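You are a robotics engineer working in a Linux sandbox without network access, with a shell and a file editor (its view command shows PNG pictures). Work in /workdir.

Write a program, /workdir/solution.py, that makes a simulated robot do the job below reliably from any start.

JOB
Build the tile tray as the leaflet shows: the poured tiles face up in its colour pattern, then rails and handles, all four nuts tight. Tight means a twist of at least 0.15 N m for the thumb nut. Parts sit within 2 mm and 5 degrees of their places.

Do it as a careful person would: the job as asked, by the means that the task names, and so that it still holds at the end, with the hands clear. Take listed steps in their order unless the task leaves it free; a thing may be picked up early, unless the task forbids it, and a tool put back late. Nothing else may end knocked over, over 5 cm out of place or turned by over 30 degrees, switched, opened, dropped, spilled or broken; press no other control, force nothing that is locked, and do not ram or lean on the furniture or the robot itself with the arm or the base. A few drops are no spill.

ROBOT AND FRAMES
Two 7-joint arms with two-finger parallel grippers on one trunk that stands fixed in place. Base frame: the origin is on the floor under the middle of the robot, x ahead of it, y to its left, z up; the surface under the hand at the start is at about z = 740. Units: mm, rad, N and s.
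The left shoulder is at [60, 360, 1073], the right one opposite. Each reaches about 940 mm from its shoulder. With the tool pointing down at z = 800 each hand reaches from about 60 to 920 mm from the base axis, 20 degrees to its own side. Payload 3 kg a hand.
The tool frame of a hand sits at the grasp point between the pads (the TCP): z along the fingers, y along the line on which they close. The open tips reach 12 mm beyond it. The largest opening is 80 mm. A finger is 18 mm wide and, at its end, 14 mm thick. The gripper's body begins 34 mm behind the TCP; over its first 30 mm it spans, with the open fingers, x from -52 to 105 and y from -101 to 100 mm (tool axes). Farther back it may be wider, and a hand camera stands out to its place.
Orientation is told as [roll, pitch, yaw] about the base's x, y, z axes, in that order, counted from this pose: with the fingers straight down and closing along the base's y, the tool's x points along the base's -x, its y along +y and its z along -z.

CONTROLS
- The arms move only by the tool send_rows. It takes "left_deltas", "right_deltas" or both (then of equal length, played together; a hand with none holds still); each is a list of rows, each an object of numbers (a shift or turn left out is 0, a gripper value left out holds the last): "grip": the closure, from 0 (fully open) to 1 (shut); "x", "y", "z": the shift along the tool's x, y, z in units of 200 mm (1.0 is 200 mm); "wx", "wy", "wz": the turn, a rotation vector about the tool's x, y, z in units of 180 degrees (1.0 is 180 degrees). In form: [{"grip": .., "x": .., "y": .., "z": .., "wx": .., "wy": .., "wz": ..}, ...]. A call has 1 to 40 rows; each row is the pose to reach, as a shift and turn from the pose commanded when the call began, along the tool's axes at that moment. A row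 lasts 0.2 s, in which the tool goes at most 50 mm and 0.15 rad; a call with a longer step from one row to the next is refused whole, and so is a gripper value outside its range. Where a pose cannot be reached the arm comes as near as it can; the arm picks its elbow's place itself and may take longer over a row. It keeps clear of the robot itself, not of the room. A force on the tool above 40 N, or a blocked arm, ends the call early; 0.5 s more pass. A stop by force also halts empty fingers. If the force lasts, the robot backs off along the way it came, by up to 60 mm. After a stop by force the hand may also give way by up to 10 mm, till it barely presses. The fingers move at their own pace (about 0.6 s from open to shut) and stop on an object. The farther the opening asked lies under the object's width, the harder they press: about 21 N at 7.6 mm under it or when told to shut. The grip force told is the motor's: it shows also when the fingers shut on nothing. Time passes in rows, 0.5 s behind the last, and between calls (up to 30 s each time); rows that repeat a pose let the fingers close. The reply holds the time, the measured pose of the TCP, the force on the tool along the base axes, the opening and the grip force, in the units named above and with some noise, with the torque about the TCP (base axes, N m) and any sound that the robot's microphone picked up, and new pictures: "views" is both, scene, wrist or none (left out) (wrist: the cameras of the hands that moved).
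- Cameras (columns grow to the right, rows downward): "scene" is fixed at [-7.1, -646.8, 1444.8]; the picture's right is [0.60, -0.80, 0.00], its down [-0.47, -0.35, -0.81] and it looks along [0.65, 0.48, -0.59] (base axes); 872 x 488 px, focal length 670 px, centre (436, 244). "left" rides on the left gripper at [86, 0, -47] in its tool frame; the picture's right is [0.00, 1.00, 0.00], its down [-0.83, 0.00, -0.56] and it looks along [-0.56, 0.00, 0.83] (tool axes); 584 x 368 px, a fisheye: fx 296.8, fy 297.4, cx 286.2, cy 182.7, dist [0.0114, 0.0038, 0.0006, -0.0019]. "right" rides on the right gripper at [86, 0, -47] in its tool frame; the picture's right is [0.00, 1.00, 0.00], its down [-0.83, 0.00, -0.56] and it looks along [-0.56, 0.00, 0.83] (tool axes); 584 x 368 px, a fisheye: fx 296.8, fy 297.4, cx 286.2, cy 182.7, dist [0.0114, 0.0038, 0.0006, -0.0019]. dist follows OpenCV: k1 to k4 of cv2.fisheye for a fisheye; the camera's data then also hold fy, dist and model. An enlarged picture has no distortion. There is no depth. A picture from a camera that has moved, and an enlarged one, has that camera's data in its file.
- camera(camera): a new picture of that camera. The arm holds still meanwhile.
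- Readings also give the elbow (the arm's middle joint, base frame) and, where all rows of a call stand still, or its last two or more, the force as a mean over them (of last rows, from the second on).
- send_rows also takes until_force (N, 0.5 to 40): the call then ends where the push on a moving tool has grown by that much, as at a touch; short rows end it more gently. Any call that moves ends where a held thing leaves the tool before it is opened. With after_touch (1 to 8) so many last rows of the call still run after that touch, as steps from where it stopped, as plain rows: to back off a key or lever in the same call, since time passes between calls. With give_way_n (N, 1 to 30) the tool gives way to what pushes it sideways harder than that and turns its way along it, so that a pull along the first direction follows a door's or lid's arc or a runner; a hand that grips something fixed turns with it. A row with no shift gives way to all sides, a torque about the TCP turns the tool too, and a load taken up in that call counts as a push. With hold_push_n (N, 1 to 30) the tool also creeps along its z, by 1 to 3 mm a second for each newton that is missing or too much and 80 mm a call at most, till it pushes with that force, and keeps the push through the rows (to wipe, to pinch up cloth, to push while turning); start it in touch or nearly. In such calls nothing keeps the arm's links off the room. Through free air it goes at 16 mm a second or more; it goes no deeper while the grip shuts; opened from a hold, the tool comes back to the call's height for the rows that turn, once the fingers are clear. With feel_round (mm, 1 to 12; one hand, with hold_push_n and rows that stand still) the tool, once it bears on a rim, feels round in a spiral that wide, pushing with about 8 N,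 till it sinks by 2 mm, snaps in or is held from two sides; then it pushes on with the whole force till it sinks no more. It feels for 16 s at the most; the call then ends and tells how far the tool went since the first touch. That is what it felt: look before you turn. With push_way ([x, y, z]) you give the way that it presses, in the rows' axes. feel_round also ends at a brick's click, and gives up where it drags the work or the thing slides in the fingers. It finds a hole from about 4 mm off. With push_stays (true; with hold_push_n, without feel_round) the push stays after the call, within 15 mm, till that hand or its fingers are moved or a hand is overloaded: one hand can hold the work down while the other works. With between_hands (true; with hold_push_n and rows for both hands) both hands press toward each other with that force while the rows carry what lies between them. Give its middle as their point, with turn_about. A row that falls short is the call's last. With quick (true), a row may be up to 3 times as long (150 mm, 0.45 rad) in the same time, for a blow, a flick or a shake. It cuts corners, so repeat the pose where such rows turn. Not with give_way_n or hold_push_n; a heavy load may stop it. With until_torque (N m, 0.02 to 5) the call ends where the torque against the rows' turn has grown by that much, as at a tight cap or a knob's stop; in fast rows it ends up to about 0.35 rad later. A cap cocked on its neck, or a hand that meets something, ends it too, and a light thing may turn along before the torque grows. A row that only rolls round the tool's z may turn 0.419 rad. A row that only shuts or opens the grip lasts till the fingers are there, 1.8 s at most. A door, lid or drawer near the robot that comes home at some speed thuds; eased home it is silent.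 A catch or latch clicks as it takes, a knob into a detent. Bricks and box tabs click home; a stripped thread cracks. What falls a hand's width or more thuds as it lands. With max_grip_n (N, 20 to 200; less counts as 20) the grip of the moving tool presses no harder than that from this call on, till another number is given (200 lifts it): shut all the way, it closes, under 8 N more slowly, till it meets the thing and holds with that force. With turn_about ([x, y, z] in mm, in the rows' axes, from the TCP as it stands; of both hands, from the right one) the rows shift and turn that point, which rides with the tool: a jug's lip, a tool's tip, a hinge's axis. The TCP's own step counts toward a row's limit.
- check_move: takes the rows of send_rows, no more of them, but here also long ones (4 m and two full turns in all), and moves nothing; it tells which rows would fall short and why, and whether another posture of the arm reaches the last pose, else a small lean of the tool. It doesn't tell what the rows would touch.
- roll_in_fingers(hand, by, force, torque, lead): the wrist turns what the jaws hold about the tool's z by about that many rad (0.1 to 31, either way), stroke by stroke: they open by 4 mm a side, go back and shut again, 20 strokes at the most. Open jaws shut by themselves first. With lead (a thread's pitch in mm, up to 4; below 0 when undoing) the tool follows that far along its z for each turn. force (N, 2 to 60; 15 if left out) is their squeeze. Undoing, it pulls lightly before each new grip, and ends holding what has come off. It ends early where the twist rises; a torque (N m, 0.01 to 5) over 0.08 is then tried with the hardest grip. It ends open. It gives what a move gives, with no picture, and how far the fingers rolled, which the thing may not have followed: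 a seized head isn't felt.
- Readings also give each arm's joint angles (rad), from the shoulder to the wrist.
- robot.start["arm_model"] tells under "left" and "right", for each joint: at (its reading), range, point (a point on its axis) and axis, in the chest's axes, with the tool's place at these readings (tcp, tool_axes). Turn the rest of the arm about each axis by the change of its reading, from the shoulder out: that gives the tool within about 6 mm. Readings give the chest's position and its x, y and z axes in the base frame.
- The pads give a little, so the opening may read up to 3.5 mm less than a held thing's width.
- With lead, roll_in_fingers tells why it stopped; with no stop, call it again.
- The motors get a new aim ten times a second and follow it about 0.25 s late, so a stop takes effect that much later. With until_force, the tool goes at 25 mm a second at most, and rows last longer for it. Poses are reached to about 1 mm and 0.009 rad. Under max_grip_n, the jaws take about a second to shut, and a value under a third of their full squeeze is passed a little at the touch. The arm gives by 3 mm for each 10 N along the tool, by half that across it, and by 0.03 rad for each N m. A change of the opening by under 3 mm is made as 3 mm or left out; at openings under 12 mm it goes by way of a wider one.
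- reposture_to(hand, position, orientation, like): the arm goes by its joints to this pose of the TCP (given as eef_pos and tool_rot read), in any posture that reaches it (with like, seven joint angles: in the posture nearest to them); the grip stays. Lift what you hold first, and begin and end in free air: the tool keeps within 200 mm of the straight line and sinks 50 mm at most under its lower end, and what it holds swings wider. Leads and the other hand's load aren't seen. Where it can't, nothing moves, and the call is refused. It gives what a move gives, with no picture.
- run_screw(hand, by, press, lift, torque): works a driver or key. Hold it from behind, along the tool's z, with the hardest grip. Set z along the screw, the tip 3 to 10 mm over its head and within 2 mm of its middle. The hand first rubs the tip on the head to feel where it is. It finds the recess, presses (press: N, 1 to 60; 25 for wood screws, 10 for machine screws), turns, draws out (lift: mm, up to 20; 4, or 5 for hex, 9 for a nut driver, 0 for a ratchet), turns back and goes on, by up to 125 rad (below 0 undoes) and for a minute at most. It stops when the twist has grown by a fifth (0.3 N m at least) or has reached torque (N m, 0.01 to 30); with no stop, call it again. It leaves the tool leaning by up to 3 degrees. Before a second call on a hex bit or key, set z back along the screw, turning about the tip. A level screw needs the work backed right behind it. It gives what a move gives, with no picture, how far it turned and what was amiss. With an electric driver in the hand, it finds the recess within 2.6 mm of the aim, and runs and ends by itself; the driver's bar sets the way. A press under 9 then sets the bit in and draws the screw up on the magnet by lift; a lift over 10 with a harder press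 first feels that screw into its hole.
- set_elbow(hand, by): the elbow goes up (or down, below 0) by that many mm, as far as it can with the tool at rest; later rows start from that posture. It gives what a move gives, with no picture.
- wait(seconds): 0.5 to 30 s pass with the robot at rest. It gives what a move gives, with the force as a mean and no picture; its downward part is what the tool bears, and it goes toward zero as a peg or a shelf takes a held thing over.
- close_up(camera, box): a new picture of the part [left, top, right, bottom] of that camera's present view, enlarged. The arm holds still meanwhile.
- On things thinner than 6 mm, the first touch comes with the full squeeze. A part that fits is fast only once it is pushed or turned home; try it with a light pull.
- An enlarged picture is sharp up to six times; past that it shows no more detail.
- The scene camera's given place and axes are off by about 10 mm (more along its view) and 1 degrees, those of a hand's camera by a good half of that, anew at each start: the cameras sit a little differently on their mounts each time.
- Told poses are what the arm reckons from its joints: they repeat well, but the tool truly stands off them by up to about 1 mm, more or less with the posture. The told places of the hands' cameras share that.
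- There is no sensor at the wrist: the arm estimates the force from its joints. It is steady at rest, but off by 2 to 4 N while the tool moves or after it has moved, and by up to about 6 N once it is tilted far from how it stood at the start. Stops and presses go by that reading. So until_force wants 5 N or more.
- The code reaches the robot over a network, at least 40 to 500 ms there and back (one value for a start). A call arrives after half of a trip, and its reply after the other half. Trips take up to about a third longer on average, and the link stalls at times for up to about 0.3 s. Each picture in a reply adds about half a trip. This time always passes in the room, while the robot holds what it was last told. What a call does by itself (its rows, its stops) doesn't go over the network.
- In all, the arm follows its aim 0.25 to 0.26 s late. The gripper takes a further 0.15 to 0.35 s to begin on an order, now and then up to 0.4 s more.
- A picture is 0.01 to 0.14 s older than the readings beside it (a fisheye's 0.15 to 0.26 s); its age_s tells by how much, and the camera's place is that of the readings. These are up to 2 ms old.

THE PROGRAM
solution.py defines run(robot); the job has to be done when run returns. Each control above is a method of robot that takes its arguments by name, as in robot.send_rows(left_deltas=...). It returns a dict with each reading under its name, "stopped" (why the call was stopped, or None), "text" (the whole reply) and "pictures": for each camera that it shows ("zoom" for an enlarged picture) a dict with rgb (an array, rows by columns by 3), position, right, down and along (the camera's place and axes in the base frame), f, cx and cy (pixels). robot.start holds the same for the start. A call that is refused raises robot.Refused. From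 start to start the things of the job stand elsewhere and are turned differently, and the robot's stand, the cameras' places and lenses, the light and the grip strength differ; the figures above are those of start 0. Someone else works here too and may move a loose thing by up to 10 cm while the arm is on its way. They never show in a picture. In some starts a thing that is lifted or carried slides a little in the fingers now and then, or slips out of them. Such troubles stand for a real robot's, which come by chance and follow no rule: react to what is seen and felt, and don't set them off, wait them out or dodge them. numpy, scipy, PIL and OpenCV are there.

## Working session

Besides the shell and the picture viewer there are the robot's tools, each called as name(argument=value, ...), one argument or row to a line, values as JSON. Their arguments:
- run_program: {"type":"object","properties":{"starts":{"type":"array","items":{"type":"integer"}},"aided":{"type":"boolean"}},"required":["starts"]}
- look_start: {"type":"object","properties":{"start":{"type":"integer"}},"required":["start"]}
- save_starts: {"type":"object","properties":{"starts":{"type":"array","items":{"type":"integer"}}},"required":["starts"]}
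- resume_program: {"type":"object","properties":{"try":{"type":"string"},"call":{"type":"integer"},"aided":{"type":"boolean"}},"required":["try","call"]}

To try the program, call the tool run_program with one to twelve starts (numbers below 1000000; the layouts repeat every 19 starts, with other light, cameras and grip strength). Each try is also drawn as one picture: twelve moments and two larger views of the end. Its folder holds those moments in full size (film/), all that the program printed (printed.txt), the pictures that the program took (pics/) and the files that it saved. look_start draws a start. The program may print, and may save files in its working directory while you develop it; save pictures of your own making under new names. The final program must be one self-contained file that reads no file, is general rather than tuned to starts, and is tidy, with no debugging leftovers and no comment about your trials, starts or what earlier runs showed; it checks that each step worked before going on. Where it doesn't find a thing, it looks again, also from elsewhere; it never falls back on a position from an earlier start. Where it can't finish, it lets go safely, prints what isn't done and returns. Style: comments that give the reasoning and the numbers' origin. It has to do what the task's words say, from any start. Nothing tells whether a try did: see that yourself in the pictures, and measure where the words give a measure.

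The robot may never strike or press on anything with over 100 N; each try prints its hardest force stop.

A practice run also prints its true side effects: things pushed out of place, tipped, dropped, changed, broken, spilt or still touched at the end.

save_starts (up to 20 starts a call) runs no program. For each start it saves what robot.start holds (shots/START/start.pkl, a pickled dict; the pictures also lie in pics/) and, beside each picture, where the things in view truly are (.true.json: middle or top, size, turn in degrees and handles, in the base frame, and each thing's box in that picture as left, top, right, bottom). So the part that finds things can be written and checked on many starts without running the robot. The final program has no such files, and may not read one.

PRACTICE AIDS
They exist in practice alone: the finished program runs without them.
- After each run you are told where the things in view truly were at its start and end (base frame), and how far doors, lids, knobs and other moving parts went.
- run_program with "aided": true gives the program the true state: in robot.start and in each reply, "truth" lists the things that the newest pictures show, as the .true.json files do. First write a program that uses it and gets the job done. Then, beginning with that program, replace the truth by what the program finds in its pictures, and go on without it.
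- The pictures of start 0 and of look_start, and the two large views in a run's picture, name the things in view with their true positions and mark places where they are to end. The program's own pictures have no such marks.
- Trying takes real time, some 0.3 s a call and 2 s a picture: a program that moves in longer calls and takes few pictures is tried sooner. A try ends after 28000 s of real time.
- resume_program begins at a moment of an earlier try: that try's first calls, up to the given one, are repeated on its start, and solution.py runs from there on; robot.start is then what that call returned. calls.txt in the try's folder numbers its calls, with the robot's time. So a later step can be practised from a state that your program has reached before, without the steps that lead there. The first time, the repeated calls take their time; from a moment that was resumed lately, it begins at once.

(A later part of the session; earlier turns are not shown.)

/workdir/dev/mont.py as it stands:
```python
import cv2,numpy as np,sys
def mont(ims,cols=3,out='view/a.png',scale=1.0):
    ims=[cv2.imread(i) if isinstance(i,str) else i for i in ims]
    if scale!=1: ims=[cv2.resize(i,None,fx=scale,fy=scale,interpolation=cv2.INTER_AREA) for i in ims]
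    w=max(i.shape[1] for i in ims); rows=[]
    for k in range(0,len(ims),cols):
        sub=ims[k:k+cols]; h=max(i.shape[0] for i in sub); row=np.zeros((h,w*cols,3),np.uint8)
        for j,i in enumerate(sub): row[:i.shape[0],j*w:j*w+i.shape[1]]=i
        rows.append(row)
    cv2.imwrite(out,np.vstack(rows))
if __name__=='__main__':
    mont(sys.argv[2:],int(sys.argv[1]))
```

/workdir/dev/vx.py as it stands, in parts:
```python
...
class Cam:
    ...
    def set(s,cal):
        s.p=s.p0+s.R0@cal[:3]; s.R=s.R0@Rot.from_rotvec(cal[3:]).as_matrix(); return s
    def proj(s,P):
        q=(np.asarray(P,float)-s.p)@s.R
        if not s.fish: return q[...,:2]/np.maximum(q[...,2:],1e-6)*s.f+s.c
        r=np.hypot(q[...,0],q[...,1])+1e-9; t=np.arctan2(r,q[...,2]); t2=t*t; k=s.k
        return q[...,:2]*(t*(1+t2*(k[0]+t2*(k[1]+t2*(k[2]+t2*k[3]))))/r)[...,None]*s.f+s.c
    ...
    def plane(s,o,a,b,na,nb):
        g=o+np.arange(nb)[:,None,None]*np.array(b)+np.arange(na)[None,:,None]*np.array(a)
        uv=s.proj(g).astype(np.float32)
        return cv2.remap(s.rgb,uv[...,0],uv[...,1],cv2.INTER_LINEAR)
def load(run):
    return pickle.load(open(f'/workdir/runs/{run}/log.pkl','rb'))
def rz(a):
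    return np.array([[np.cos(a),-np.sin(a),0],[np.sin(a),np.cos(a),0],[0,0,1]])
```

```bash
cd /workdir; grep -E -A12 "^(touch|grip|down)" runs/006_start32/printed.txt | cut -c1-190 | head -36; cat > t4.py <<'E'
import sys; sys.path.insert(0,'dev')
from vx import *
from mont import mont
L=load('006_start32')
P={}
for tag,r,pics in L:
    for k,p in pics.items(): P[tag]=p['rgb'][...,::-1]
mont([P[k] for k in 'low_corner low_ridge low_tile top_ridge top_corner shut hside hside2 nutside'.split()],3)
mont([P[k] for k in 'grip0.00 grip0.25 grip0.40 grip0.75 grip1.00 low htop htop2 nuttop'.split()],3,'view/b.png')
E
python3 t4.py
```

```text
grip0.00 left 5 rows t=39.5 real=1.0 p [499.9 339.9 899.9] err [-0.1 -0.1 -0.1] [0. 0. 2.] F [-2.4, 0.3, -0.4] T [-0.03, -0.27, 0.05] gap 80.0 0.0 None ['left_mean force', 'right_mean force'
grip0.25 left 5 rows t=41.6 real=1.0 p [499.9 339.9 899.9] err [-0.1 -0.1 -0.1] [0. 0. 2.] F [-2.4, 0.4, -0.4] T [-0.03, -0.26, 0.04] gap 60.0 0.1 None ['left_mean force', 'right_mean force'
grip0.40 left 5 rows t=43.8 real=0.8 p [499.9 339.9 899.9] err [-0.1 -0.1 -0.1] [0. 0. 2.] F [-2.5, 0.5, -0.5] T [-0.05, -0.26, 0.05] gap 48.0 0.1 None ['left_mean force', 'right_mean force'
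grip0.75 left 5 rows t=46.3 real=1.0 p [499.9 340.  899.9] err [-0.1  0.  -0.1] [0. 0. 2.] F [-2.5, 0.4, -0.3] T [-0.04, -0.26, 0.05] gap 20.0 0.1 None ['left_mean force', 'right_mean force'
grip1.00 left 5 rows t=48.5 real=1.1 p [499.9 339.9 899.9] err [-0.1 -0.1 -0.1] [0. 0. 2.] F [-2.6, 0.3, -0.4] T [-0.04, -0.28, 0.06] gap 0.0 30.4 None ['left_mean force', 'right_mean force'
down left 5 rows t=50.4 real=0.9 p [504.8 345.5 770.2] err [-0.2  0.5  0.2] [0. 0. 2.] F [-2.7, -0.9, -2.0] T [-0.03, -0.31, -0.03] gap 0.0 30.9 None ['left_mean force', 'right_mean force', 
touch left 13 rows t=53.4 real=1.6 p [504.7 345.8 752.4] err [-0.3  0.8  7.4] [0. 0. 2.] F [-2.7, 0.0, 1.4] T [0.07, -0.19, -0.08] gap 0.0 30.6 stopped in row 12 (left hand): the force on th
time_s: 54.6
left_eef_pos: [504.8, 345.6, 752.4]
left_tool_rot: [0.0, 0.0, 0.002]
left_ft_force: [-2.5, -0.4, 1.2]
left_mean force: [-2.66, -0.39, 1.18]
left_wrist_torque: [0.06, -0.21, -0.08]
left_finger_gap: 0.0
left_grip_force: 30.7
left_joint angles: [1.058, 0.723, -0.836, 2.412, 1.236, 0.546, -0.817]
left_elbow: [236.1, 172.0, 1274.0]
right_eef_pos: [499.7, -400.0, 1019.8]
right_tool_rot: [0.0, 0.0, 0.0]
```

View /workdir/view/a.png

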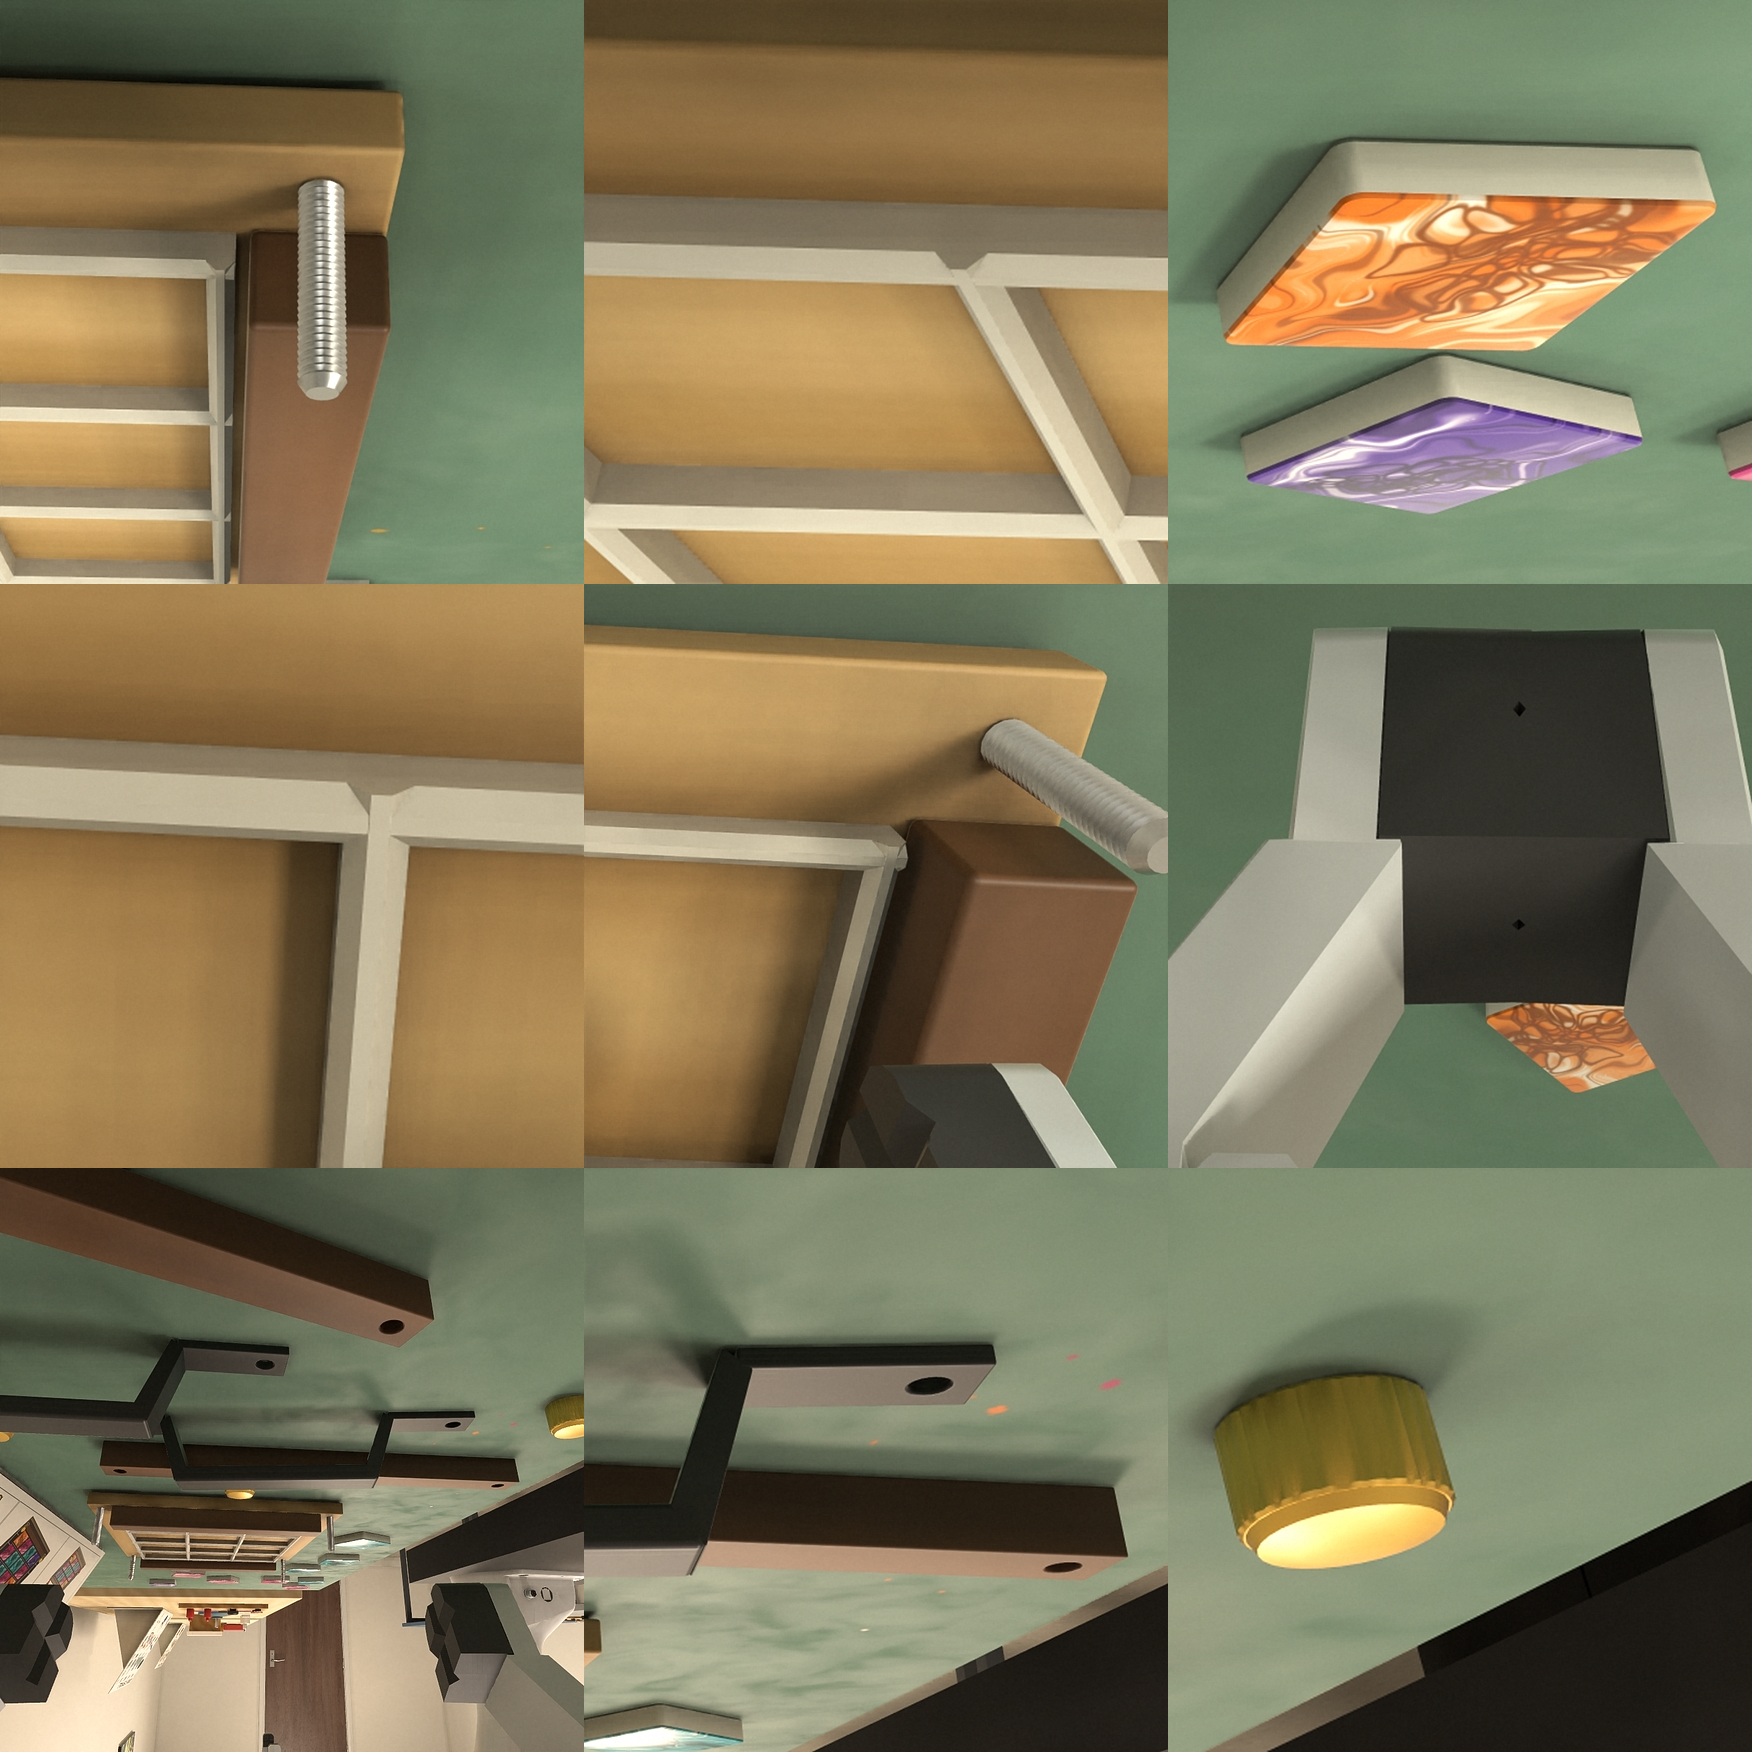

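View /workdir/view/b.png

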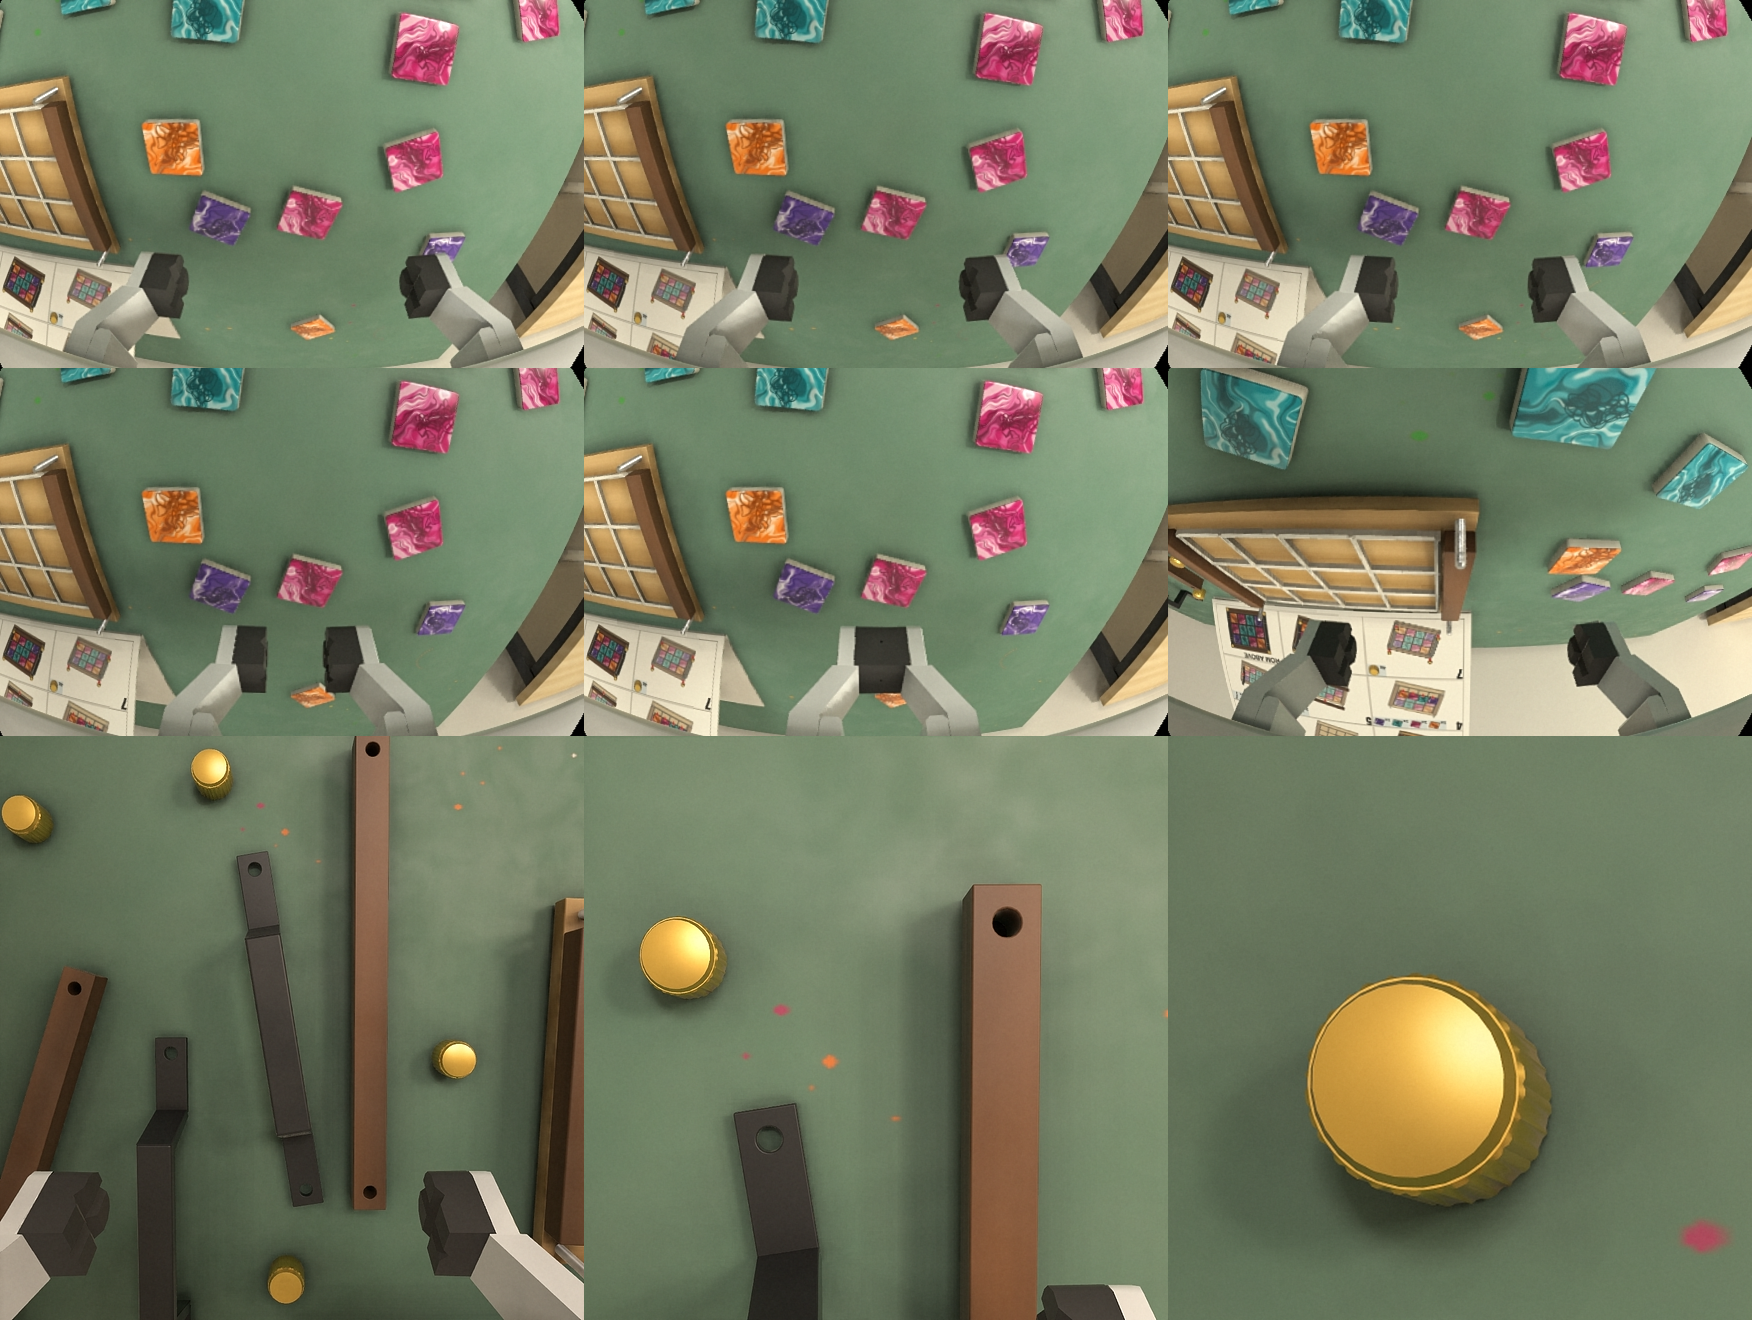

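```bash
cd /workdir; mkdir -p src; cat > src/a_geometry.py <<'E'
# ----------------------------------------------------------------------------
# Poses (4 x 4 matrices, mm)
# ----------------------------------------------------------------------------

# The tool's axes with the fingers straight down and closing along the base's y.
DOWN = np.diag([-1.0, 1.0, -1.0])
UP = np.array([0.0, 0.0, 1.0])


def frame(position=(0, 0, 0), axes=None):
    pose = np.eye(4)
    pose[:3, 3] = position
    if axes is not None:
        pose[:3, :3] = axes
    return pose


def turn(vector):
    """The rotation matrix of a rotation vector."""
    return cv2.Rodrigues(np.asarray(vector, float))[0]


def turn_of(axes):
    """The rotation vector of a rotation matrix."""
    return Rotation.from_matrix(axes).as_rotvec()


def level(x, y, z, yaw=0.0):
    """The pose of a thing that lies level."""
    return frame((x, y, z), turn((0, 0, yaw)))


def upright(position, yaw=0.0, pitch=0.0):
    """A tool pose. At yaw 0 the camera is on the robot's side of the fingers;
    a positive pitch raises the camera and makes it look down more steeply."""
    return frame(position, turn((0, 0, yaw)) @ turn((0, pitch, 0)) @ DOWN)


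def inverse(pose):
    return frame(-pose[:3, :3].T @ pose[:3, 3], pose[:3, :3].T)


def apply(pose, points):
    return np.asarray(points, float) @ pose[:3, :3].T + pose[:3, 3]


def shifted(pose, shift):
    return frame(pose[:3, 3] + shift, pose[:3, :3])


def raised(pose, height):
    return shifted(pose, UP * height)


def yaw_of(pose):
    return np.arctan2(pose[1, 0], pose[0, 0])


def tilt_of(pose):
    return np.arccos(np.clip(pose[2, 2], -1, 1))


def wrap(angle, period=2 * np.pi):
    return (angle + period / 2) % period - period / 2


def unit(vector):
    return vector / np.maximum(np.linalg.norm(vector, axis=-1, keepdims=True), 1e-9)


def apart(a, b):
    """The level distance between two poses."""
    return float(np.linalg.norm(a[:2, 3] - b[:2, 3]))


# ----------------------------------------------------------------------------
# Shapes: lists of convex solids whose faces carry a material
# ----------------------------------------------------------------------------

class Solid:
    """A convex body between two rings of corners. `sides` and `ends` name the materials."""

    def __init__(self, first, second, sides, ends=None):
        count = len(first)
        self.corners = np.vstack([first, second]).astype(float)
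        faces = [[i, (i + 1) % count, count + (i + 1) % count, count + i] for i in range(count)]
        faces += [list(range(count)), list(range(count, 2 * count))]
        names = [sides] * count + list(ends or (sides, sides))
        self.materials = np.array([MATERIALS.index(name) for name in names])
        self.middle = self.corners.mean(0)
        self.radius = np.linalg.norm(self.corners - self.middle, axis=1).max()
        planes, faces_at = [], {}
        for index, face in enumerate(faces):
            ring = self.corners[face]
            normal = unit(np.cross(ring, np.roll(ring, -1, 0)).sum(0))
            normal *= np.sign(normal @ (ring[0] - self.middle))
            planes.append([*normal, normal @ ring[0]])
            for pair in zip(face, face[1:] + face[:1]):
                faces_at.setdefault(tuple(sorted(pair)), []).append(index)
        self.planes = np.array(planes)
        self.edges = np.array(list(faces_at))
        self.edge_faces = np.array(list(faces_at.values()))

    def entry(self, eye, rays):
        """How far each ray goes till it enters (inf if it misses), and the material there."""
        slope = rays @ self.planes[:, :3].T
        slope[np.abs(slope) < 1e-9] = 1e-9
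        reach = (self.planes[:, 3] - self.planes[:, :3] @ eye) / slope
        entering = np.where(slope < 0, reach, -np.inf)
        near, far = entering.max(1), np.where(slope > 0, reach, np.inf).min(1)
        return np.where((near < far) & (near > 0), near, np.inf), self.materials[entering.argmax(1)]


def prism(outline, z0, z1, sides, ends=None, taper=1.0):
    outline = np.asarray(outline, float)
    middle = outline.mean(0)
    return Solid(np.insert(outline, 2, z0, 1), np.insert(middle + (outline - middle) * taper, 2, z1, 1),
                 sides, ends)


def rectangle(length, width, x=0.0, y=0.0):
    return np.array([[-1, -1], [1, -1], [1, 1], [-1, 1]]) * [length / 2, width / 2] + [x, y]


def circle(diameter, x=0.0, y=0.0, count=20):
    angles = np.arange(count) * 2 * np.pi / count
    return np.column_stack([np.cos(angles), np.sin(angles)]) * diameter / 2 + [x, y]


def extruded(profile, axis, start, end, material):
    """A bar along x (axis 0) or y (axis 1) with a profile given as (across, z)."""
    profile = np.asarray(profile, float)
    return Solid(np.insert(profile, axis, start, 1), np.insert(profile, axis, end, 1), material)
E
cat > dev/common.py <<'E'
import numpy as np, cv2, pickle, sys, time, json, glob, os
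from scipy.spatial.transform import Rotation
from scipy.optimize import least_squares
from scipy import ndimage
np.set_printoptions(precision=2,suppress=True,linewidth=200)
sys.path.insert(0,'/workdir/dev')
from mont import mont
def load(run):
    return pickle.load(open(glob.glob(f'/workdir/runs/{run}*/log.pkl')[0],'rb'))
E
cat > t5.py <<'E'
import sys; sys.path.insert(0,'dev')
from vx import *
# rough calibration from ridge-top crossings, found as bright-line centres in rectified views
def grid_points(c,pose,P,z):
    R=rz(pose[2]); s=0.25; o=np.array([pose[0],pose[1],z]); out=[]
    for i in range(5):
        for j in range(4):
            g=np.array([(i-2)*P,(j-1.5)*P,0])
            if i in(0,4) : continue
            im=c.plane(o+R@(g+[-20,-20,0]),R@[s,0,0],R@[0,s,0],161,161).astype(float)
            if (im.sum(2)==0).any(): continue
            b=im[...,2]; d=[]
            for prof in (b.mean(0),b.mean(1)):
                p=prof-np.median(prof); k=np.argmax(cv2.GaussianBlur(p[None],(0,0),4)[0]); w=np.clip(p-0.6*p[k],0,None)*(abs(np.arange(161)-k)<12)
                d.append((w*np.arange(161)).sum()/w.sum()*s-20)
            out.append((g/P,c.proj(o+R@(g+[d[0],d[1],0]))))
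    return out
for run,pre in(('006_start32','cal'),('006_start32','rcal'),('005_start13','cal')):
  L=load(run)
  cams=[(Cam(p),r) for tag,r,pics in L if tag.startswith(pre) for k,p in pics.items() if k=='zoom']
  h='right' if pre=='rcal' else 'left'
  for src in('cam','tool'):
    if src=='tool':
        for c,r in cams:
            R=Rot.from_euler('xyz',r[h+'_tool_rot']).as_matrix()@D
            c.R0=R@np.array([[0,1,0],[-0.8268,0,-0.5624],[-0.5624,0,0.8268]]).T; c.p0=r[h+'_eef_pos']+R@[85.7,0,-47.5]
    x=np.array([0,0,0,0,0,0,552,18,np.radians(-92),53,753.])
    for it in range(3):
        obs=[grid_points(c.set(x[:6]),x[6:9],x[9],x[10]) for c,_ in cams]
        def res(x):
            return np.concatenate([(c.set(x[:6]).proj(np.array([g for g,_ in o])*x[9]@rz(x[8]).T+[x[6],x[7],x[10]])-np.array([u for _,u in o])).ravel() for (c,_),o in zip(cams,obs)])
        r=least_squares(res,x,loss='soft_l1',x_scale='jac'); x=r.x
    print(run,pre,src,x[:3],x[3:6]*1000,x[6:8],np.degrees(x[8]),x[9:],'rms px',np.sqrt(np.mean(r.fun**2)))
E
python3 t5.py
```

```text
006_start32 cal cam [-3.6   7.49 -4.12] [ 0.92  2.46 -7.27] [551.5   18.55] -92.6637451485832 [ 53.1  757.45] rms px 0.2363341024078633
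006_start32 cal tool [-3.61  7.3  -4.81] [ 0.13  2.45 -6.91] [551.09  18.79] -92.69729147089024 [ 53.19 757.56] rms px 0.3287880081288352
006_start32 rcal cam [ 9.91 -0.63 -2.91] [  5.37 -11.05  20.78] [550.75  17.69] -93.6112645101883 [ 51.58 756.17] rms px 0.2942798766384918
006_start32 rcal tool [  8.49  -1.8  -11.46] [ 0.97 -4.65  1.6 ] [551.01  18.34] -92.48437080041859 [ 53.22 757.44] rms px 0.24700454341421427
005_start13 cal cam [-6.34 -5.78  5.7 ] [-8.33  4.78 -0.01] [552.06  17.53] -92.38957422285506 [ 52.96 744.68] rms px 0.1514032572003847
005_start13 cal tool [ -4.41  18.07 -29.27] [-7.74 -2.96  7.88] [551.63  17.79] -92.96592140564212 [ 52.95 786.71] rms px 0.35581733474339794
```

```bash
cd /workdir; cat > src/c_camera.py <<'E'
# ----------------------------------------------------------------------------
# Pictures
# ----------------------------------------------------------------------------

class View:
    """A picture with its camera. `mount` is the true camera pose in the told camera's frame."""

    def __init__(self, picture, mount, tool=None, gap=80.0):
        self.rgb = np.ascontiguousarray(picture["rgb"])
        self.size = np.array(self.rgb.shape[1::-1])
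        u, _, v = np.linalg.svd(np.column_stack([picture["right"], picture["down"], picture["along"]]))
        self.told = frame(picture["position"], u @ v)
        self.pose = self.told @ mount
        self.focal = np.array([picture["f"], picture.get("fy", picture["f"])], float)
        self.centre = np.array([picture["cx"], picture["cy"]], float)
        self.dist = np.asarray(picture["dist"], float) if picture.get("model") == "fisheye" else None
        self.tool, self.gap = tool, gap

    @property
    def eye(self):
        return self.pose[:3, 3]

    def _bend(self, angle):
        square, k = angle * angle, self.dist
        return 1 + square * (k[0] + square * (k[1] + square * (k[2] + square * k[3])))

    def project(self, points):
        local = (np.asarray(points, float) - self.eye) @ self.pose[:3, :3]
        if self.dist is None:
            scale = 1 / np.maximum(local[..., 2], 1e-3)
        else:
            radius = np.hypot(local[..., 0], local[..., 1]) + 1e-9
            angle = np.minimum(np.arctan2(radius, local[..., 2]), 1.6)
            scale = angle * self._bend(angle) / radius
        return local[..., :2] * scale[..., None] * self.focal + self.centre

    def rays(self, pixels):
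        flat = (np.asarray(pixels, float) - self.centre) / self.focal
        if self.dist is None:
            ahead = np.ones(flat.shape[:-1])
        else:
            bent = angle = np.hypot(flat[..., 0], flat[..., 1]) + 1e-9
            for _ in range(3):
                angle = bent / self._bend(angle)
            ahead = bent / np.tan(angle)
        return unit(np.concatenate([flat, ahead[..., None]], -1)) @ self.pose[:3, :3].T

    def on_level(self, pixels, z):
        rays = self.rays(pixels)
        return self.eye + rays * ((z - self.eye[2]) / np.minimum(rays[..., 2], -1e-3))[..., None]

    def shows(self, pixels, margin=2):
        inside = np.all((pixels >= margin) & (pixels <= self.size - 1 - margin), -1)
        if self.dist is not None:  # a fisheye's corners are black beyond about 325 px
            inside &= np.linalg.norm(pixels - self.centre, axis=-1) < 318 - margin
        return inside

    def colours(self, pixels):
        pixels = np.asarray(pixels, np.float32)
        return cv2.remap(self.rgb, pixels[..., 0], pixels[..., 1], cv2.INTER_LINEAR,
                         borderMode=cv2.BORDER_REPLICATE)


def tint(rgb):
    """Redness, blueness and (weighted low, since shadows change it) brightness, as logarithms:
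    differences between two tints don't depend on a camera's exposure and colour cast."""
    logs = np.log(np.asarray(rgb, np.float32) + 15)  # the offset keeps grain in the dark small
    return np.stack([logs[..., 0] - logs[..., 1], logs[..., 2] - logs[..., 1], 0.35 * logs.mean(-1)], -1)


# ----------------------------------------------------------------------------
# Fitting a shape's edges to a picture
# ----------------------------------------------------------------------------

def cast(scene, eye, rays):
    """Distance and material of the first thing along each ray; scene: (shape, pose) pairs."""
    depth = np.full(len(rays), np.inf)
    material = np.full(len(rays), MATERIALS.index("table"))
    for shape, pose in scene:
        own_eye, own_rays = (eye - pose[:3, 3]) @ pose[:3, :3], rays @ pose[:3, :3]
        for solid in shape:
            toward = solid.middle - own_eye
            near = np.flatnonzero(toward @ toward - (own_rays @ toward) ** 2 < solid.radius ** 2)
            if len(near):
                reach, found = solid.entry(own_eye, own_rays[near])
                first = reach < depth[near]
                depth[near[first]], material[near[first]] = reach[first], found[first]
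    return depth, material


class Outline:
    """Points on those edges of a shape that a view should show as a change of colour."""

    def __init__(self, view, shape, pose, around, spacing=5.0):
        eye = apply(inverse(pose), view.eye)
        points, tangents, owners = [], [], []
        for number, solid in enumerate(shape):
            front = (solid.planes[:, :3] @ eye > solid.planes[:, 3])[solid.edge_faces]
            paints = solid.materials[solid.edge_faces]
            wanted = (front[:, 0] != front[:, 1]) | (front.all(1) & (paints[:, 0] != paints[:, 1]))
            ends = solid.corners[solid.edges[wanted]]
            pixels = view.project(apply(pose, ends))
            counts = np.clip(np.round(np.linalg.norm(pixels[:, 1] - pixels[:, 0], axis=1) / spacing), 1, 120)
            for (a, b), count in zip(ends, counts.astype(int)):
                points.append(a + (b - a) * ((np.arange(count) + 0.5) / count)[:, None])
                tangents.append(np.tile(unit(b - a), (count, 1)))
                owners.append(np.full(count, number))
        points, tangents, owners = map(np.concatenate, (points, tangents, owners))
        world = apply(pose, points)
        pixels = view.project(world)
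        along = unit(view.project(apply(pose, points + 0.1 * tangents)) - pixels)
        keep = view.shows(pixels, 5)
        points, owners, world, pixels, along = (a[keep] for a in (points, owners, world, pixels, along))
        normals = along[:, ::-1] * [1, -1]

        # What lies 1.5 px to either side tells which change to expect; fingers spoil a wider band.
        steps = np.array([0.0, -1.5, 1.5, -7.0, 7.0])[:, None, None]
        rays = view.rays(pixels + steps * normals).reshape(-1, 3)
        scene = [(shape, pose), *around]
        if view.tool is not None:
            scene.append((finger_shape(round(view.gap)), view.tool))
        depth, material = (a.reshape(5, -1) for a in cast(scene, view.eye, rays))
        change = TINTS[material[2]] - TINTS[material[1]]
        keep = ((depth[0] > np.linalg.norm(world - view.eye, axis=1) - 1.0)
                & (material != MATERIALS.index("robot")).all(0)
                & (np.linalg.norm(change, axis=1) > 0.12))
        self.view = view
        self.points, self.owners, self.pixels = points[keep], owners[keep], pixels[keep]
        self.normals, self.change = normals[keep], change[keep]

    def __len__(self):
        return len(self.points)

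    def search(self, span):
        """Finds for each point the three likeliest edges within `span` px along its normal."""
        reach = int(np.ceil(span)) + 3
        offsets = np.arange(-reach, reach + 1.0)
        line = self.pixels[:, None] + offsets[:, None] * self.normals[:, None]
        along = (self.normals[:, ::-1] * [1, -1])[:, None]
        profile = tint(np.mean([self.view.colours(line + side * along) for side in (-1.5, 0, 1.5)], 0))
        slope = ndimage.gaussian_filter1d(profile, 1.0, axis=1, order=1, mode="nearest")
        size = np.linalg.norm(self.change, axis=1)[:, None]
        rise = np.maximum(np.einsum("nsc,nc->ns", slope, self.change) / size, 0)
        rise *= self.view.shows(line)
        # A blurred step of the expected size has a slope of about 0.3 of it per pixel.
        score = np.minimum(rise / (0.3 * size), 1) * (rise / (np.linalg.norm(slope, axis=2) + 1e-6)) ** 2
        before, here, after = rise[:, :-2], rise[:, 1:-1], rise[:, 2:]
        score = score[:, 1:-1] * ((here > before) & (here >= after))
        place = offsets[1:-1] + 0.5 * (before - after) / np.minimum(before - 2 * here + after, -1e-9)
        best = np.argsort(-score * np.exp(-0.5 * (offsets[1:-1] / reach) ** 2), axis=1)[:, :3]
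        self.scores = np.take_along_axis(score, best, 1)
        self.offsets = np.clip(np.take_along_axis(place, best, 1), -reach, reach)

    def shift(self, pose):
        """How far along their normals the points move when the shape takes this pose (px)."""
        return ((self.view.project(apply(pose, self.points)) - self.pixels) * self.normals).sum(1)

    def pull(self, shift, blur):
        """Toward which offset the edges near `shift` pull each point, and how surely."""
        weights = self.scores ** 2 * np.exp(-0.5 * ((self.offsets - shift[:, None]) / blur) ** 2)
        total = weights.sum(1)
        return (weights * self.offsets).sum(1) / (total + 1e-9), total / (total + 0.1)

    def support(self, pose):
        """Which points have a clear edge within 1.5 px."""
        return ((np.abs(self.offsets - self.shift(pose)[:, None]) < 1.5) & (self.scores > 0.2)).any(1)


# How far a thing may shift (mm) and turn (rad) along its own axes, as a fit's weak prior.
ON_TABLE = np.array([10, 10, 0, 0, 0, 0.2])
FREE = np.array([10, 10, 10, 0.2, 0.2, 0.2])


def nudged(pose, step):
    return pose @ frame(step[:3], turn(step[3:]))


def fit(views, shape, pose, around=(), freedom=ON_TABLE, spans=(4.0, 1.0)):
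    """Moves a shape onto its edges in the views, searching `spans` (mm) round it in turn.
    Returns the pose and the share of the expected edge that was found."""
    free = np.flatnonzero(freedom)
    basis = np.eye(6)[free] * freedom
    for span in spans:
        outlines = [o for o in (Outline(view, shape, pose, around) for view in views) if len(o) >= 8]
        if not outlines:
            return pose, 0.0
        reaches = []
        for outline in outlines:
            distance = np.median(np.linalg.norm(apply(pose, outline.points) - outline.view.eye, axis=1))
            reaches.append(np.clip(span * outline.view.focal[0] / distance, 3, 60))
            outline.search(reaches[-1] * 1.3)
        slopes = [np.column_stack([o.shift(nudged(pose, 1e-3 * b)) / 1e-3 for b in basis]) for o in outlines]
        step = np.zeros(len(free))
        for share in np.repeat(np.linspace(0, 1, 7), 2):  # from a wide pull to a narrow one
            normal, right = np.eye(len(free)), np.zeros(len(free))
            for outline, slope, reach in zip(outlines, slopes, reaches):
                target, sure = outline.pull(slope @ step, (0.7 * reach) ** (1 - share) * 0.8 ** share)
                normal += (slope.T * sure) @ slope
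                right += (slope.T * sure) @ target
            step = np.linalg.solve(normal, right)
        pose = nudged(pose, step @ basis)
    return pose, float(np.concatenate([o.support(pose) for o in outlines]).mean())
E
cat > dev/parts0.py <<'E'
PALETTE = {
    "table": (105, 135, 108), "wood": (185, 148, 92), "ridge": (190, 186, 170), "walnut": (118, 82, 60),
    "steel": (175, 172, 162), "strap": (52, 50, 48), "hole": (25, 17, 12), "brass": (200, 160, 55),
    "knurl": (115, 95, 25), "clay": (165, 165, 148), "orange": (215, 130, 60), "magenta": (190, 65, 110),
    "teal": (55, 145, 148), "purple": (110, 72, 150), "robot": (60, 60, 60)}
MATERIALS = list(PALETTE)
E
cat > dev/parts1.py <<'E'
TINTS = tint(list(PALETTE.values()))
def finger_shape(gap):
    s=[]
    for side in(-1,1):
        s.append(prism(rectangle(21,16,0,side*(gap/2+7)),-9,12.5,'robot'))
        s.append(prism(rectangle(24,30,0,side*(gap/2+18)),-40,-5,'robot'))
    s.append(prism(rectangle(64,210),-90,-33,'robot'))
    return s
def tray_shape(d):
    s=[prism(rectangle(d['L'],d['W']),0,d['t'],'wood')]
    w,t,h,c,P=d['w']/2,d['t'],d['h'],d['c'],d['P']
    prof=np.array([[-w,t],[w,t],[w,t+h-d['cz']],[w-c,t+h],[c-w,t+h],[-w,t+h-d['cz']]])
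    for i in range(5): s.append(extruded(prof+[(i-2)*P,0],1,-1.5*P-w,1.5*P+w,'ridge'))
    for j in range(4): s.append(extruded(prof+[(j-1.5)*P,0],0,-2*P-w,2*P+w,'ridge'))
    for a in(-1,1):
        s.append(prism(rectangle(d['ew'],d['el'],a*d['ex']),t,t+d['eh'],'walnut'))
        for b in(-1,1):
            s.append(prism(circle(d['sd'],a*d['sx'],b*d['sy'],12),t,d['sh']-1.2,'steel'))
            s.append(prism(circle(d['sd'],a*d['sx'],b*d['sy'],12),d['sh']-1.2,d['sh'],'steel',taper=0.6))
    return s
def draw(view,shape,pose,around=(),im=None,scale=1):
    o=Outline(view,shape,pose,around,spacing=3); 
    if im is None: im=cv2.resize(view.rgb[...,::-1],None,fx=scale,fy=scale,interpolation=cv2.INTER_CUBIC)
    if len(o)==0: return im
    o.search(3); ok=o.support(pose)
    for p,k in zip(o.pixels,ok): cv2.circle(im,tuple(np.round(((p+0.5)*scale-0.5)*16).astype(int)),12,(0,255,0) if k else (0,0,255),-1,cv2.LINE_AA,4)
    return im
def tool_of(r,h):
    return frame(r[h+'_eef_pos'],Rotation.from_euler('xyz',r[h+'_tool_rot']).as_matrix()@DOWN)
E
cat > t6.py <<'E'
for f in('dev/common.py','dev/parts0.py','src/a_geometry.py','src/c_camera.py','dev/parts1.py'): exec(open(f).read())
d=dict(L=258,W=204,t=8,w=4,h=7,c=1.3,cz=1.3,P=53,ew=18,el=166,ex=120,eh=16,sd=6,sx=120,sy=93,sh=41)
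L=load('006')
cal={'left':np.array([-3.6,7.5,-4.1,0.001,0.0025,-0.007]),'right':np.array([8.5,-1.8,-11.4,0.001,-0.0046,0.0016])}
V=[]
for tag,r,pics in L:
    h='right' if tag.startswith('rcal') else 'left'
    if 'zoom' in pics and ('cal' in tag or tag in('low_corner','low_ridge','top_ridge','top_corner')):
        V.append((h,tag,View(pics['zoom'],nudged(np.eye(4),cal[h]),tool_of(r,h))))
T0=level(551.3,18.5,741,np.radians(-92.5))
poses=[]
for h,tag,v in V:
    t=time.time()
    T,q=fit([v],tray_shape(d),T0,freedom=FREE*([1]*6 if 'cal' in tag else [.1,.1,.1,.02,.02,.02]),spans=(4,1.5,1))
    poses.append(T)
    print(tag,T[:3,3],turn_of(T[:3,:3]@T0[:3,:3].T)*1000,round(q,2),round(time.time()-t,2))
keys=[k for k in d if k not in('L',)]
for it in range(6):
    shape=tray_shape(d); A=[];B=[];n=len(keys)
    N=np.eye(n)*1.0; R=np.zeros(n)
    for i,(h,tag,v) in enumerate(V):
        T=poses[i]; o=Outline(v,shape,T,[]); blur=(3 if it<3 else 1.2)*(1 if 'cal' in tag else 3); o.search(blur*2)
        tgt,w=o.pull(np.zeros(len(o)),blur)
        # derivative of sample points by dims: affine weights on the nearest edge
        J=np.zeros((len(o),n)); idx=[]
        for p,ow in zip(o.points,o.owners):
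            e=shape[ow].edges; a,b=shape[ow].corners[e[:,0]],shape[ow].corners[e[:,1]]
            u=np.clip(((p-a)*(b-a)).sum(1)/((b-a)**2).sum(1),0,1); k=np.argmin(np.linalg.norm(a+(b-a)*u[:,None]-p,axis=1)); idx.append((ow,*e[k],u[k]))
        for j,k in enumerate(keys):
            s2=tray_shape({**d,k:d[k]+0.01})
            p2=np.array([s2[ow].corners[a]*(1-u)+s2[ow].corners[b]*u for ow,a,b,u in idx])
            J[:,j]=((v.project(apply(T,p2))-o.pixels)*o.normals).sum(1)/0.01
        Jp=np.column_stack([o.shift(nudged(T,1e-3*b))/1e-3 for b in np.eye(6)*FREE])
        Hpp=(Jp.T*w)@Jp+np.eye(6)*(1 if 'cal' in tag else 300); Hpd=(Jp.T*w)@J; bp=(Jp.T*w)@tgt
        N+=(J.T*w)@J-Hpd.T@np.linalg.solve(Hpp,Hpd); R+=(J.T*w)@tgt-Hpd.T@np.linalg.solve(Hpp,bp)
        A.append((Hpp,Hpd,bp))
    dd=np.linalg.solve(N,R)
    for i,(Hpp,Hpd,bp) in enumerate(A): poses[i]=nudged(poses[i],np.linalg.solve(Hpp,bp-Hpd@dd)*FREE)
    for k,x in zip(keys,dd): d[k]+=x
    print({k:round(float(x),2) for k,x in d.items()})
for (h,tag,v),T in zip(V,poses): print(tag,T[:3,3],turn_of(T[:3,:3]@T0[:3,:3].T)*1000)
mont([draw(V[i][2],tray_shape(d),poses[i]) for i in (0,2,10,11,12,13)],3)
E
python3 t6.py
```

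```text
cal0 [552.31  18.07 743.52] [ 0.62 -3.74 -3.57] 0.94 0.06
cal1 [551.85  18.02 744.42] [-1.38 -1.47 -3.64] 0.86 0.06
cal2 [551.86  18.29 744.  ] [ 2.1   0.23 -3.25] 0.86 0.06
cal3 [552.    18.2  744.12] [ 5.31 -3.02 -2.84] 0.87 0.06
cal4 [552.25  17.93 743.77] [ 3.25 -1.88 -3.04] 0.84 0.06
cal5 [551.89  18.11 743.72] [ 4.06 -1.81 -3.45] 0.93 0.06
cal6 [551.88  17.77 743.93] [-2.81  0.63 -3.77] 0.83 0.06
cal7 [551.88  18.   744.14] [-3.83  0.31 -4.69] 0.82 0.06
cal8 [551.94  18.16 743.68] [-1.62 -4.51 -4.16] 0.86 0.06
cal9 [551.81  17.99 743.56] [-1.16 -0.22 -3.13] 0.8 0.06
low_corner [553.03  18.27 740.04] [38.19 -8.78 -2.15] 0.5 0.04
low_ridge [554.81  15.29 741.74] [ -7.38   4.49 -18.45] 0.51 0.03
top_ridge [555.    17.05 739.01] [-20.57 -16.46 -12.6 ] 0.85 0.03
top_corner [552.93  18.15 741.29] [ 31.29 -16.55   1.23] 0.57 0.03
rcal0 [551.06  17.44 743.45] [-0.66 -6.15  1.72] 0.93 0.06
rcal1 [551.26  17.14 743.82] [-0.61 -3.05  1.6 ] 0.83 0.06
rcal2 [550.94  16.9  744.17] [-2.85 -2.25  1.03] 0.79 0.06
rcal3 [551.26  16.99 744.5 ] [-3.97 -2.8   1.41] 0.78 0.06
rcal4 [551.86  17.05 743.7 ] [-1.95  0.69  1.19] 0.7 0.06
rcal5 [550.52  17.81 744.15] [ 0.8  -1.91  3.01] 0.89 0.06
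rcal6 [550.71  17.65 744.05] [ 1.75 -0.79  2.51] 0.84 0.06
{'L': 258.0, 'W': 204.7, 't': 9.71, 'w': 3.94, 'h': 5.92, 'c': 1.1, 'cz': 1.59, 'P': 53.22, 'ew': 18.79, 'el': 166.02, 'ex': 119.8, 'eh': 14.84, 'sd': 5.84, 'sx': 119.44, 'sy': 93.45, 'sh': 38.43}
{'L': 258.0, 'W': 204.71, 't': 9.61, 'w': 3.91, 'h': 5.96, 'c': 1.27, 'cz': 1.71, 'P': 53.26, 'ew': 19.69, 'el': 165.94, 'ex': 119.38, 'eh': 14.8, 'sd': 5.9, 'sx': 119.41, 'sy': 93.45, 'sh': 38.14}
{'L': 258.0, 'W': 204.7, 't': 9.54, 'w': 3.88, 'h': 5.93, 'c': 1.19, 'cz': 1.71, 'P': 53.24, 'ew': 20.35, 'el': 165.84, 'ex': 119.06, 'eh': 14.78, 'sd': 5.91, 'sx': 119.44, 'sy': 93.42, 'sh': 38.02}
{'L': 258.0, 'W': 204.66, 't': 9.47, 'w': 3.9, 'h': 5.91, 'c': 1.1, 'cz': 1.51, 'P': 53.19, 'ew': 20.51, 'el': 165.79, 'ex': 118.9, 'eh': 14.92, 'sd': 5.93, 'sx': 119.39, 'sy': 93.36, 'sh': 38.1}
{'L': 258.0, 'W': 204.66, 't': 9.46, 'w': 3.91, 'h': 5.87, 'c': 1.0, 'cz': 1.45, 'P': 53.18, 'ew': 20.54, 'el': 165.77, 'ex': 118.88, 'eh': 14.94, 'sd': 5.93, 'sx': 119.38, 'sy': 93.35, 'sh': 38.11}
{'L': 258.0, 'W': 204.66, 't': 9.46, 'w': 3.91, 'h': 5.88, 'c': 1.02, 'cz': 1.43, 'P': 53.18, 'ew': 20.55, 'el': 165.76, 'ex': 118.87, 'eh': 14.94, 'sd': 5.93, 'sx': 119.38, 'sy': 93.35, 'sh': 38.12}
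cal0 [552.49  18.11 742.54] [-0.52  2.33 -4.02]
cal1 [551.99  18.1  743.4 ] [-1.83  2.37 -3.25]
cal2 [552.02  18.22 742.79] [ 2.26  4.   -3.25]
cal3 [551.98  18.02 742.7 ] [ 3.05 -1.01 -2.82]
cal4 [552.05  17.84 742.66] [ 2.96 -4.76 -2.81]
cal5 [552.15  17.84 742.49] [ 3.64  2.28 -3.72]
cal6 [552.13  18.08 742.86] [-2.45  6.89 -3.17]
cal7 [551.98  18.21 742.98] [-3.01  2.7  -4.94]
cal8 [552.12  18.18 742.78] [-0.88  2.41 -4.12]
cal9 [551.97  18.09 742.68] [-1.5   1.93 -2.46]
low_corner [550.06  17.66 742.7 ] [ 8.71  4.55 -2.8 ]
low_ridge [551.06  17.81 742.79] [ 5.73  1.72 -0.76]
top_ridge [550.29  16.94 745.09] [-5.92 19.05 -5.9 ]
top_corner [551.95  17.32 742.93] [-3.95  2.04 -6.47]
rcal0 [551.17  17.52 742.58] [-0.87 -0.12  1.5 ]
rcal1 [551.43  17.14 742.89] [0.64 1.16 1.57]
rcal2 [551.13  17.12 743.1 ] [-1.83  2.57  1.12]
rcal3 [551.21  17.28 743.29] [-1.11 -1.74  1.27]
rcal4 [551.61  17.31 742.83] [-1.89 -4.53  0.93]
rcal5 [550.75  17.6  742.96] [0.22 2.69 2.48]
rcal6 [550.87  17.51 742.85] [1.12 2.13 2.55]
```

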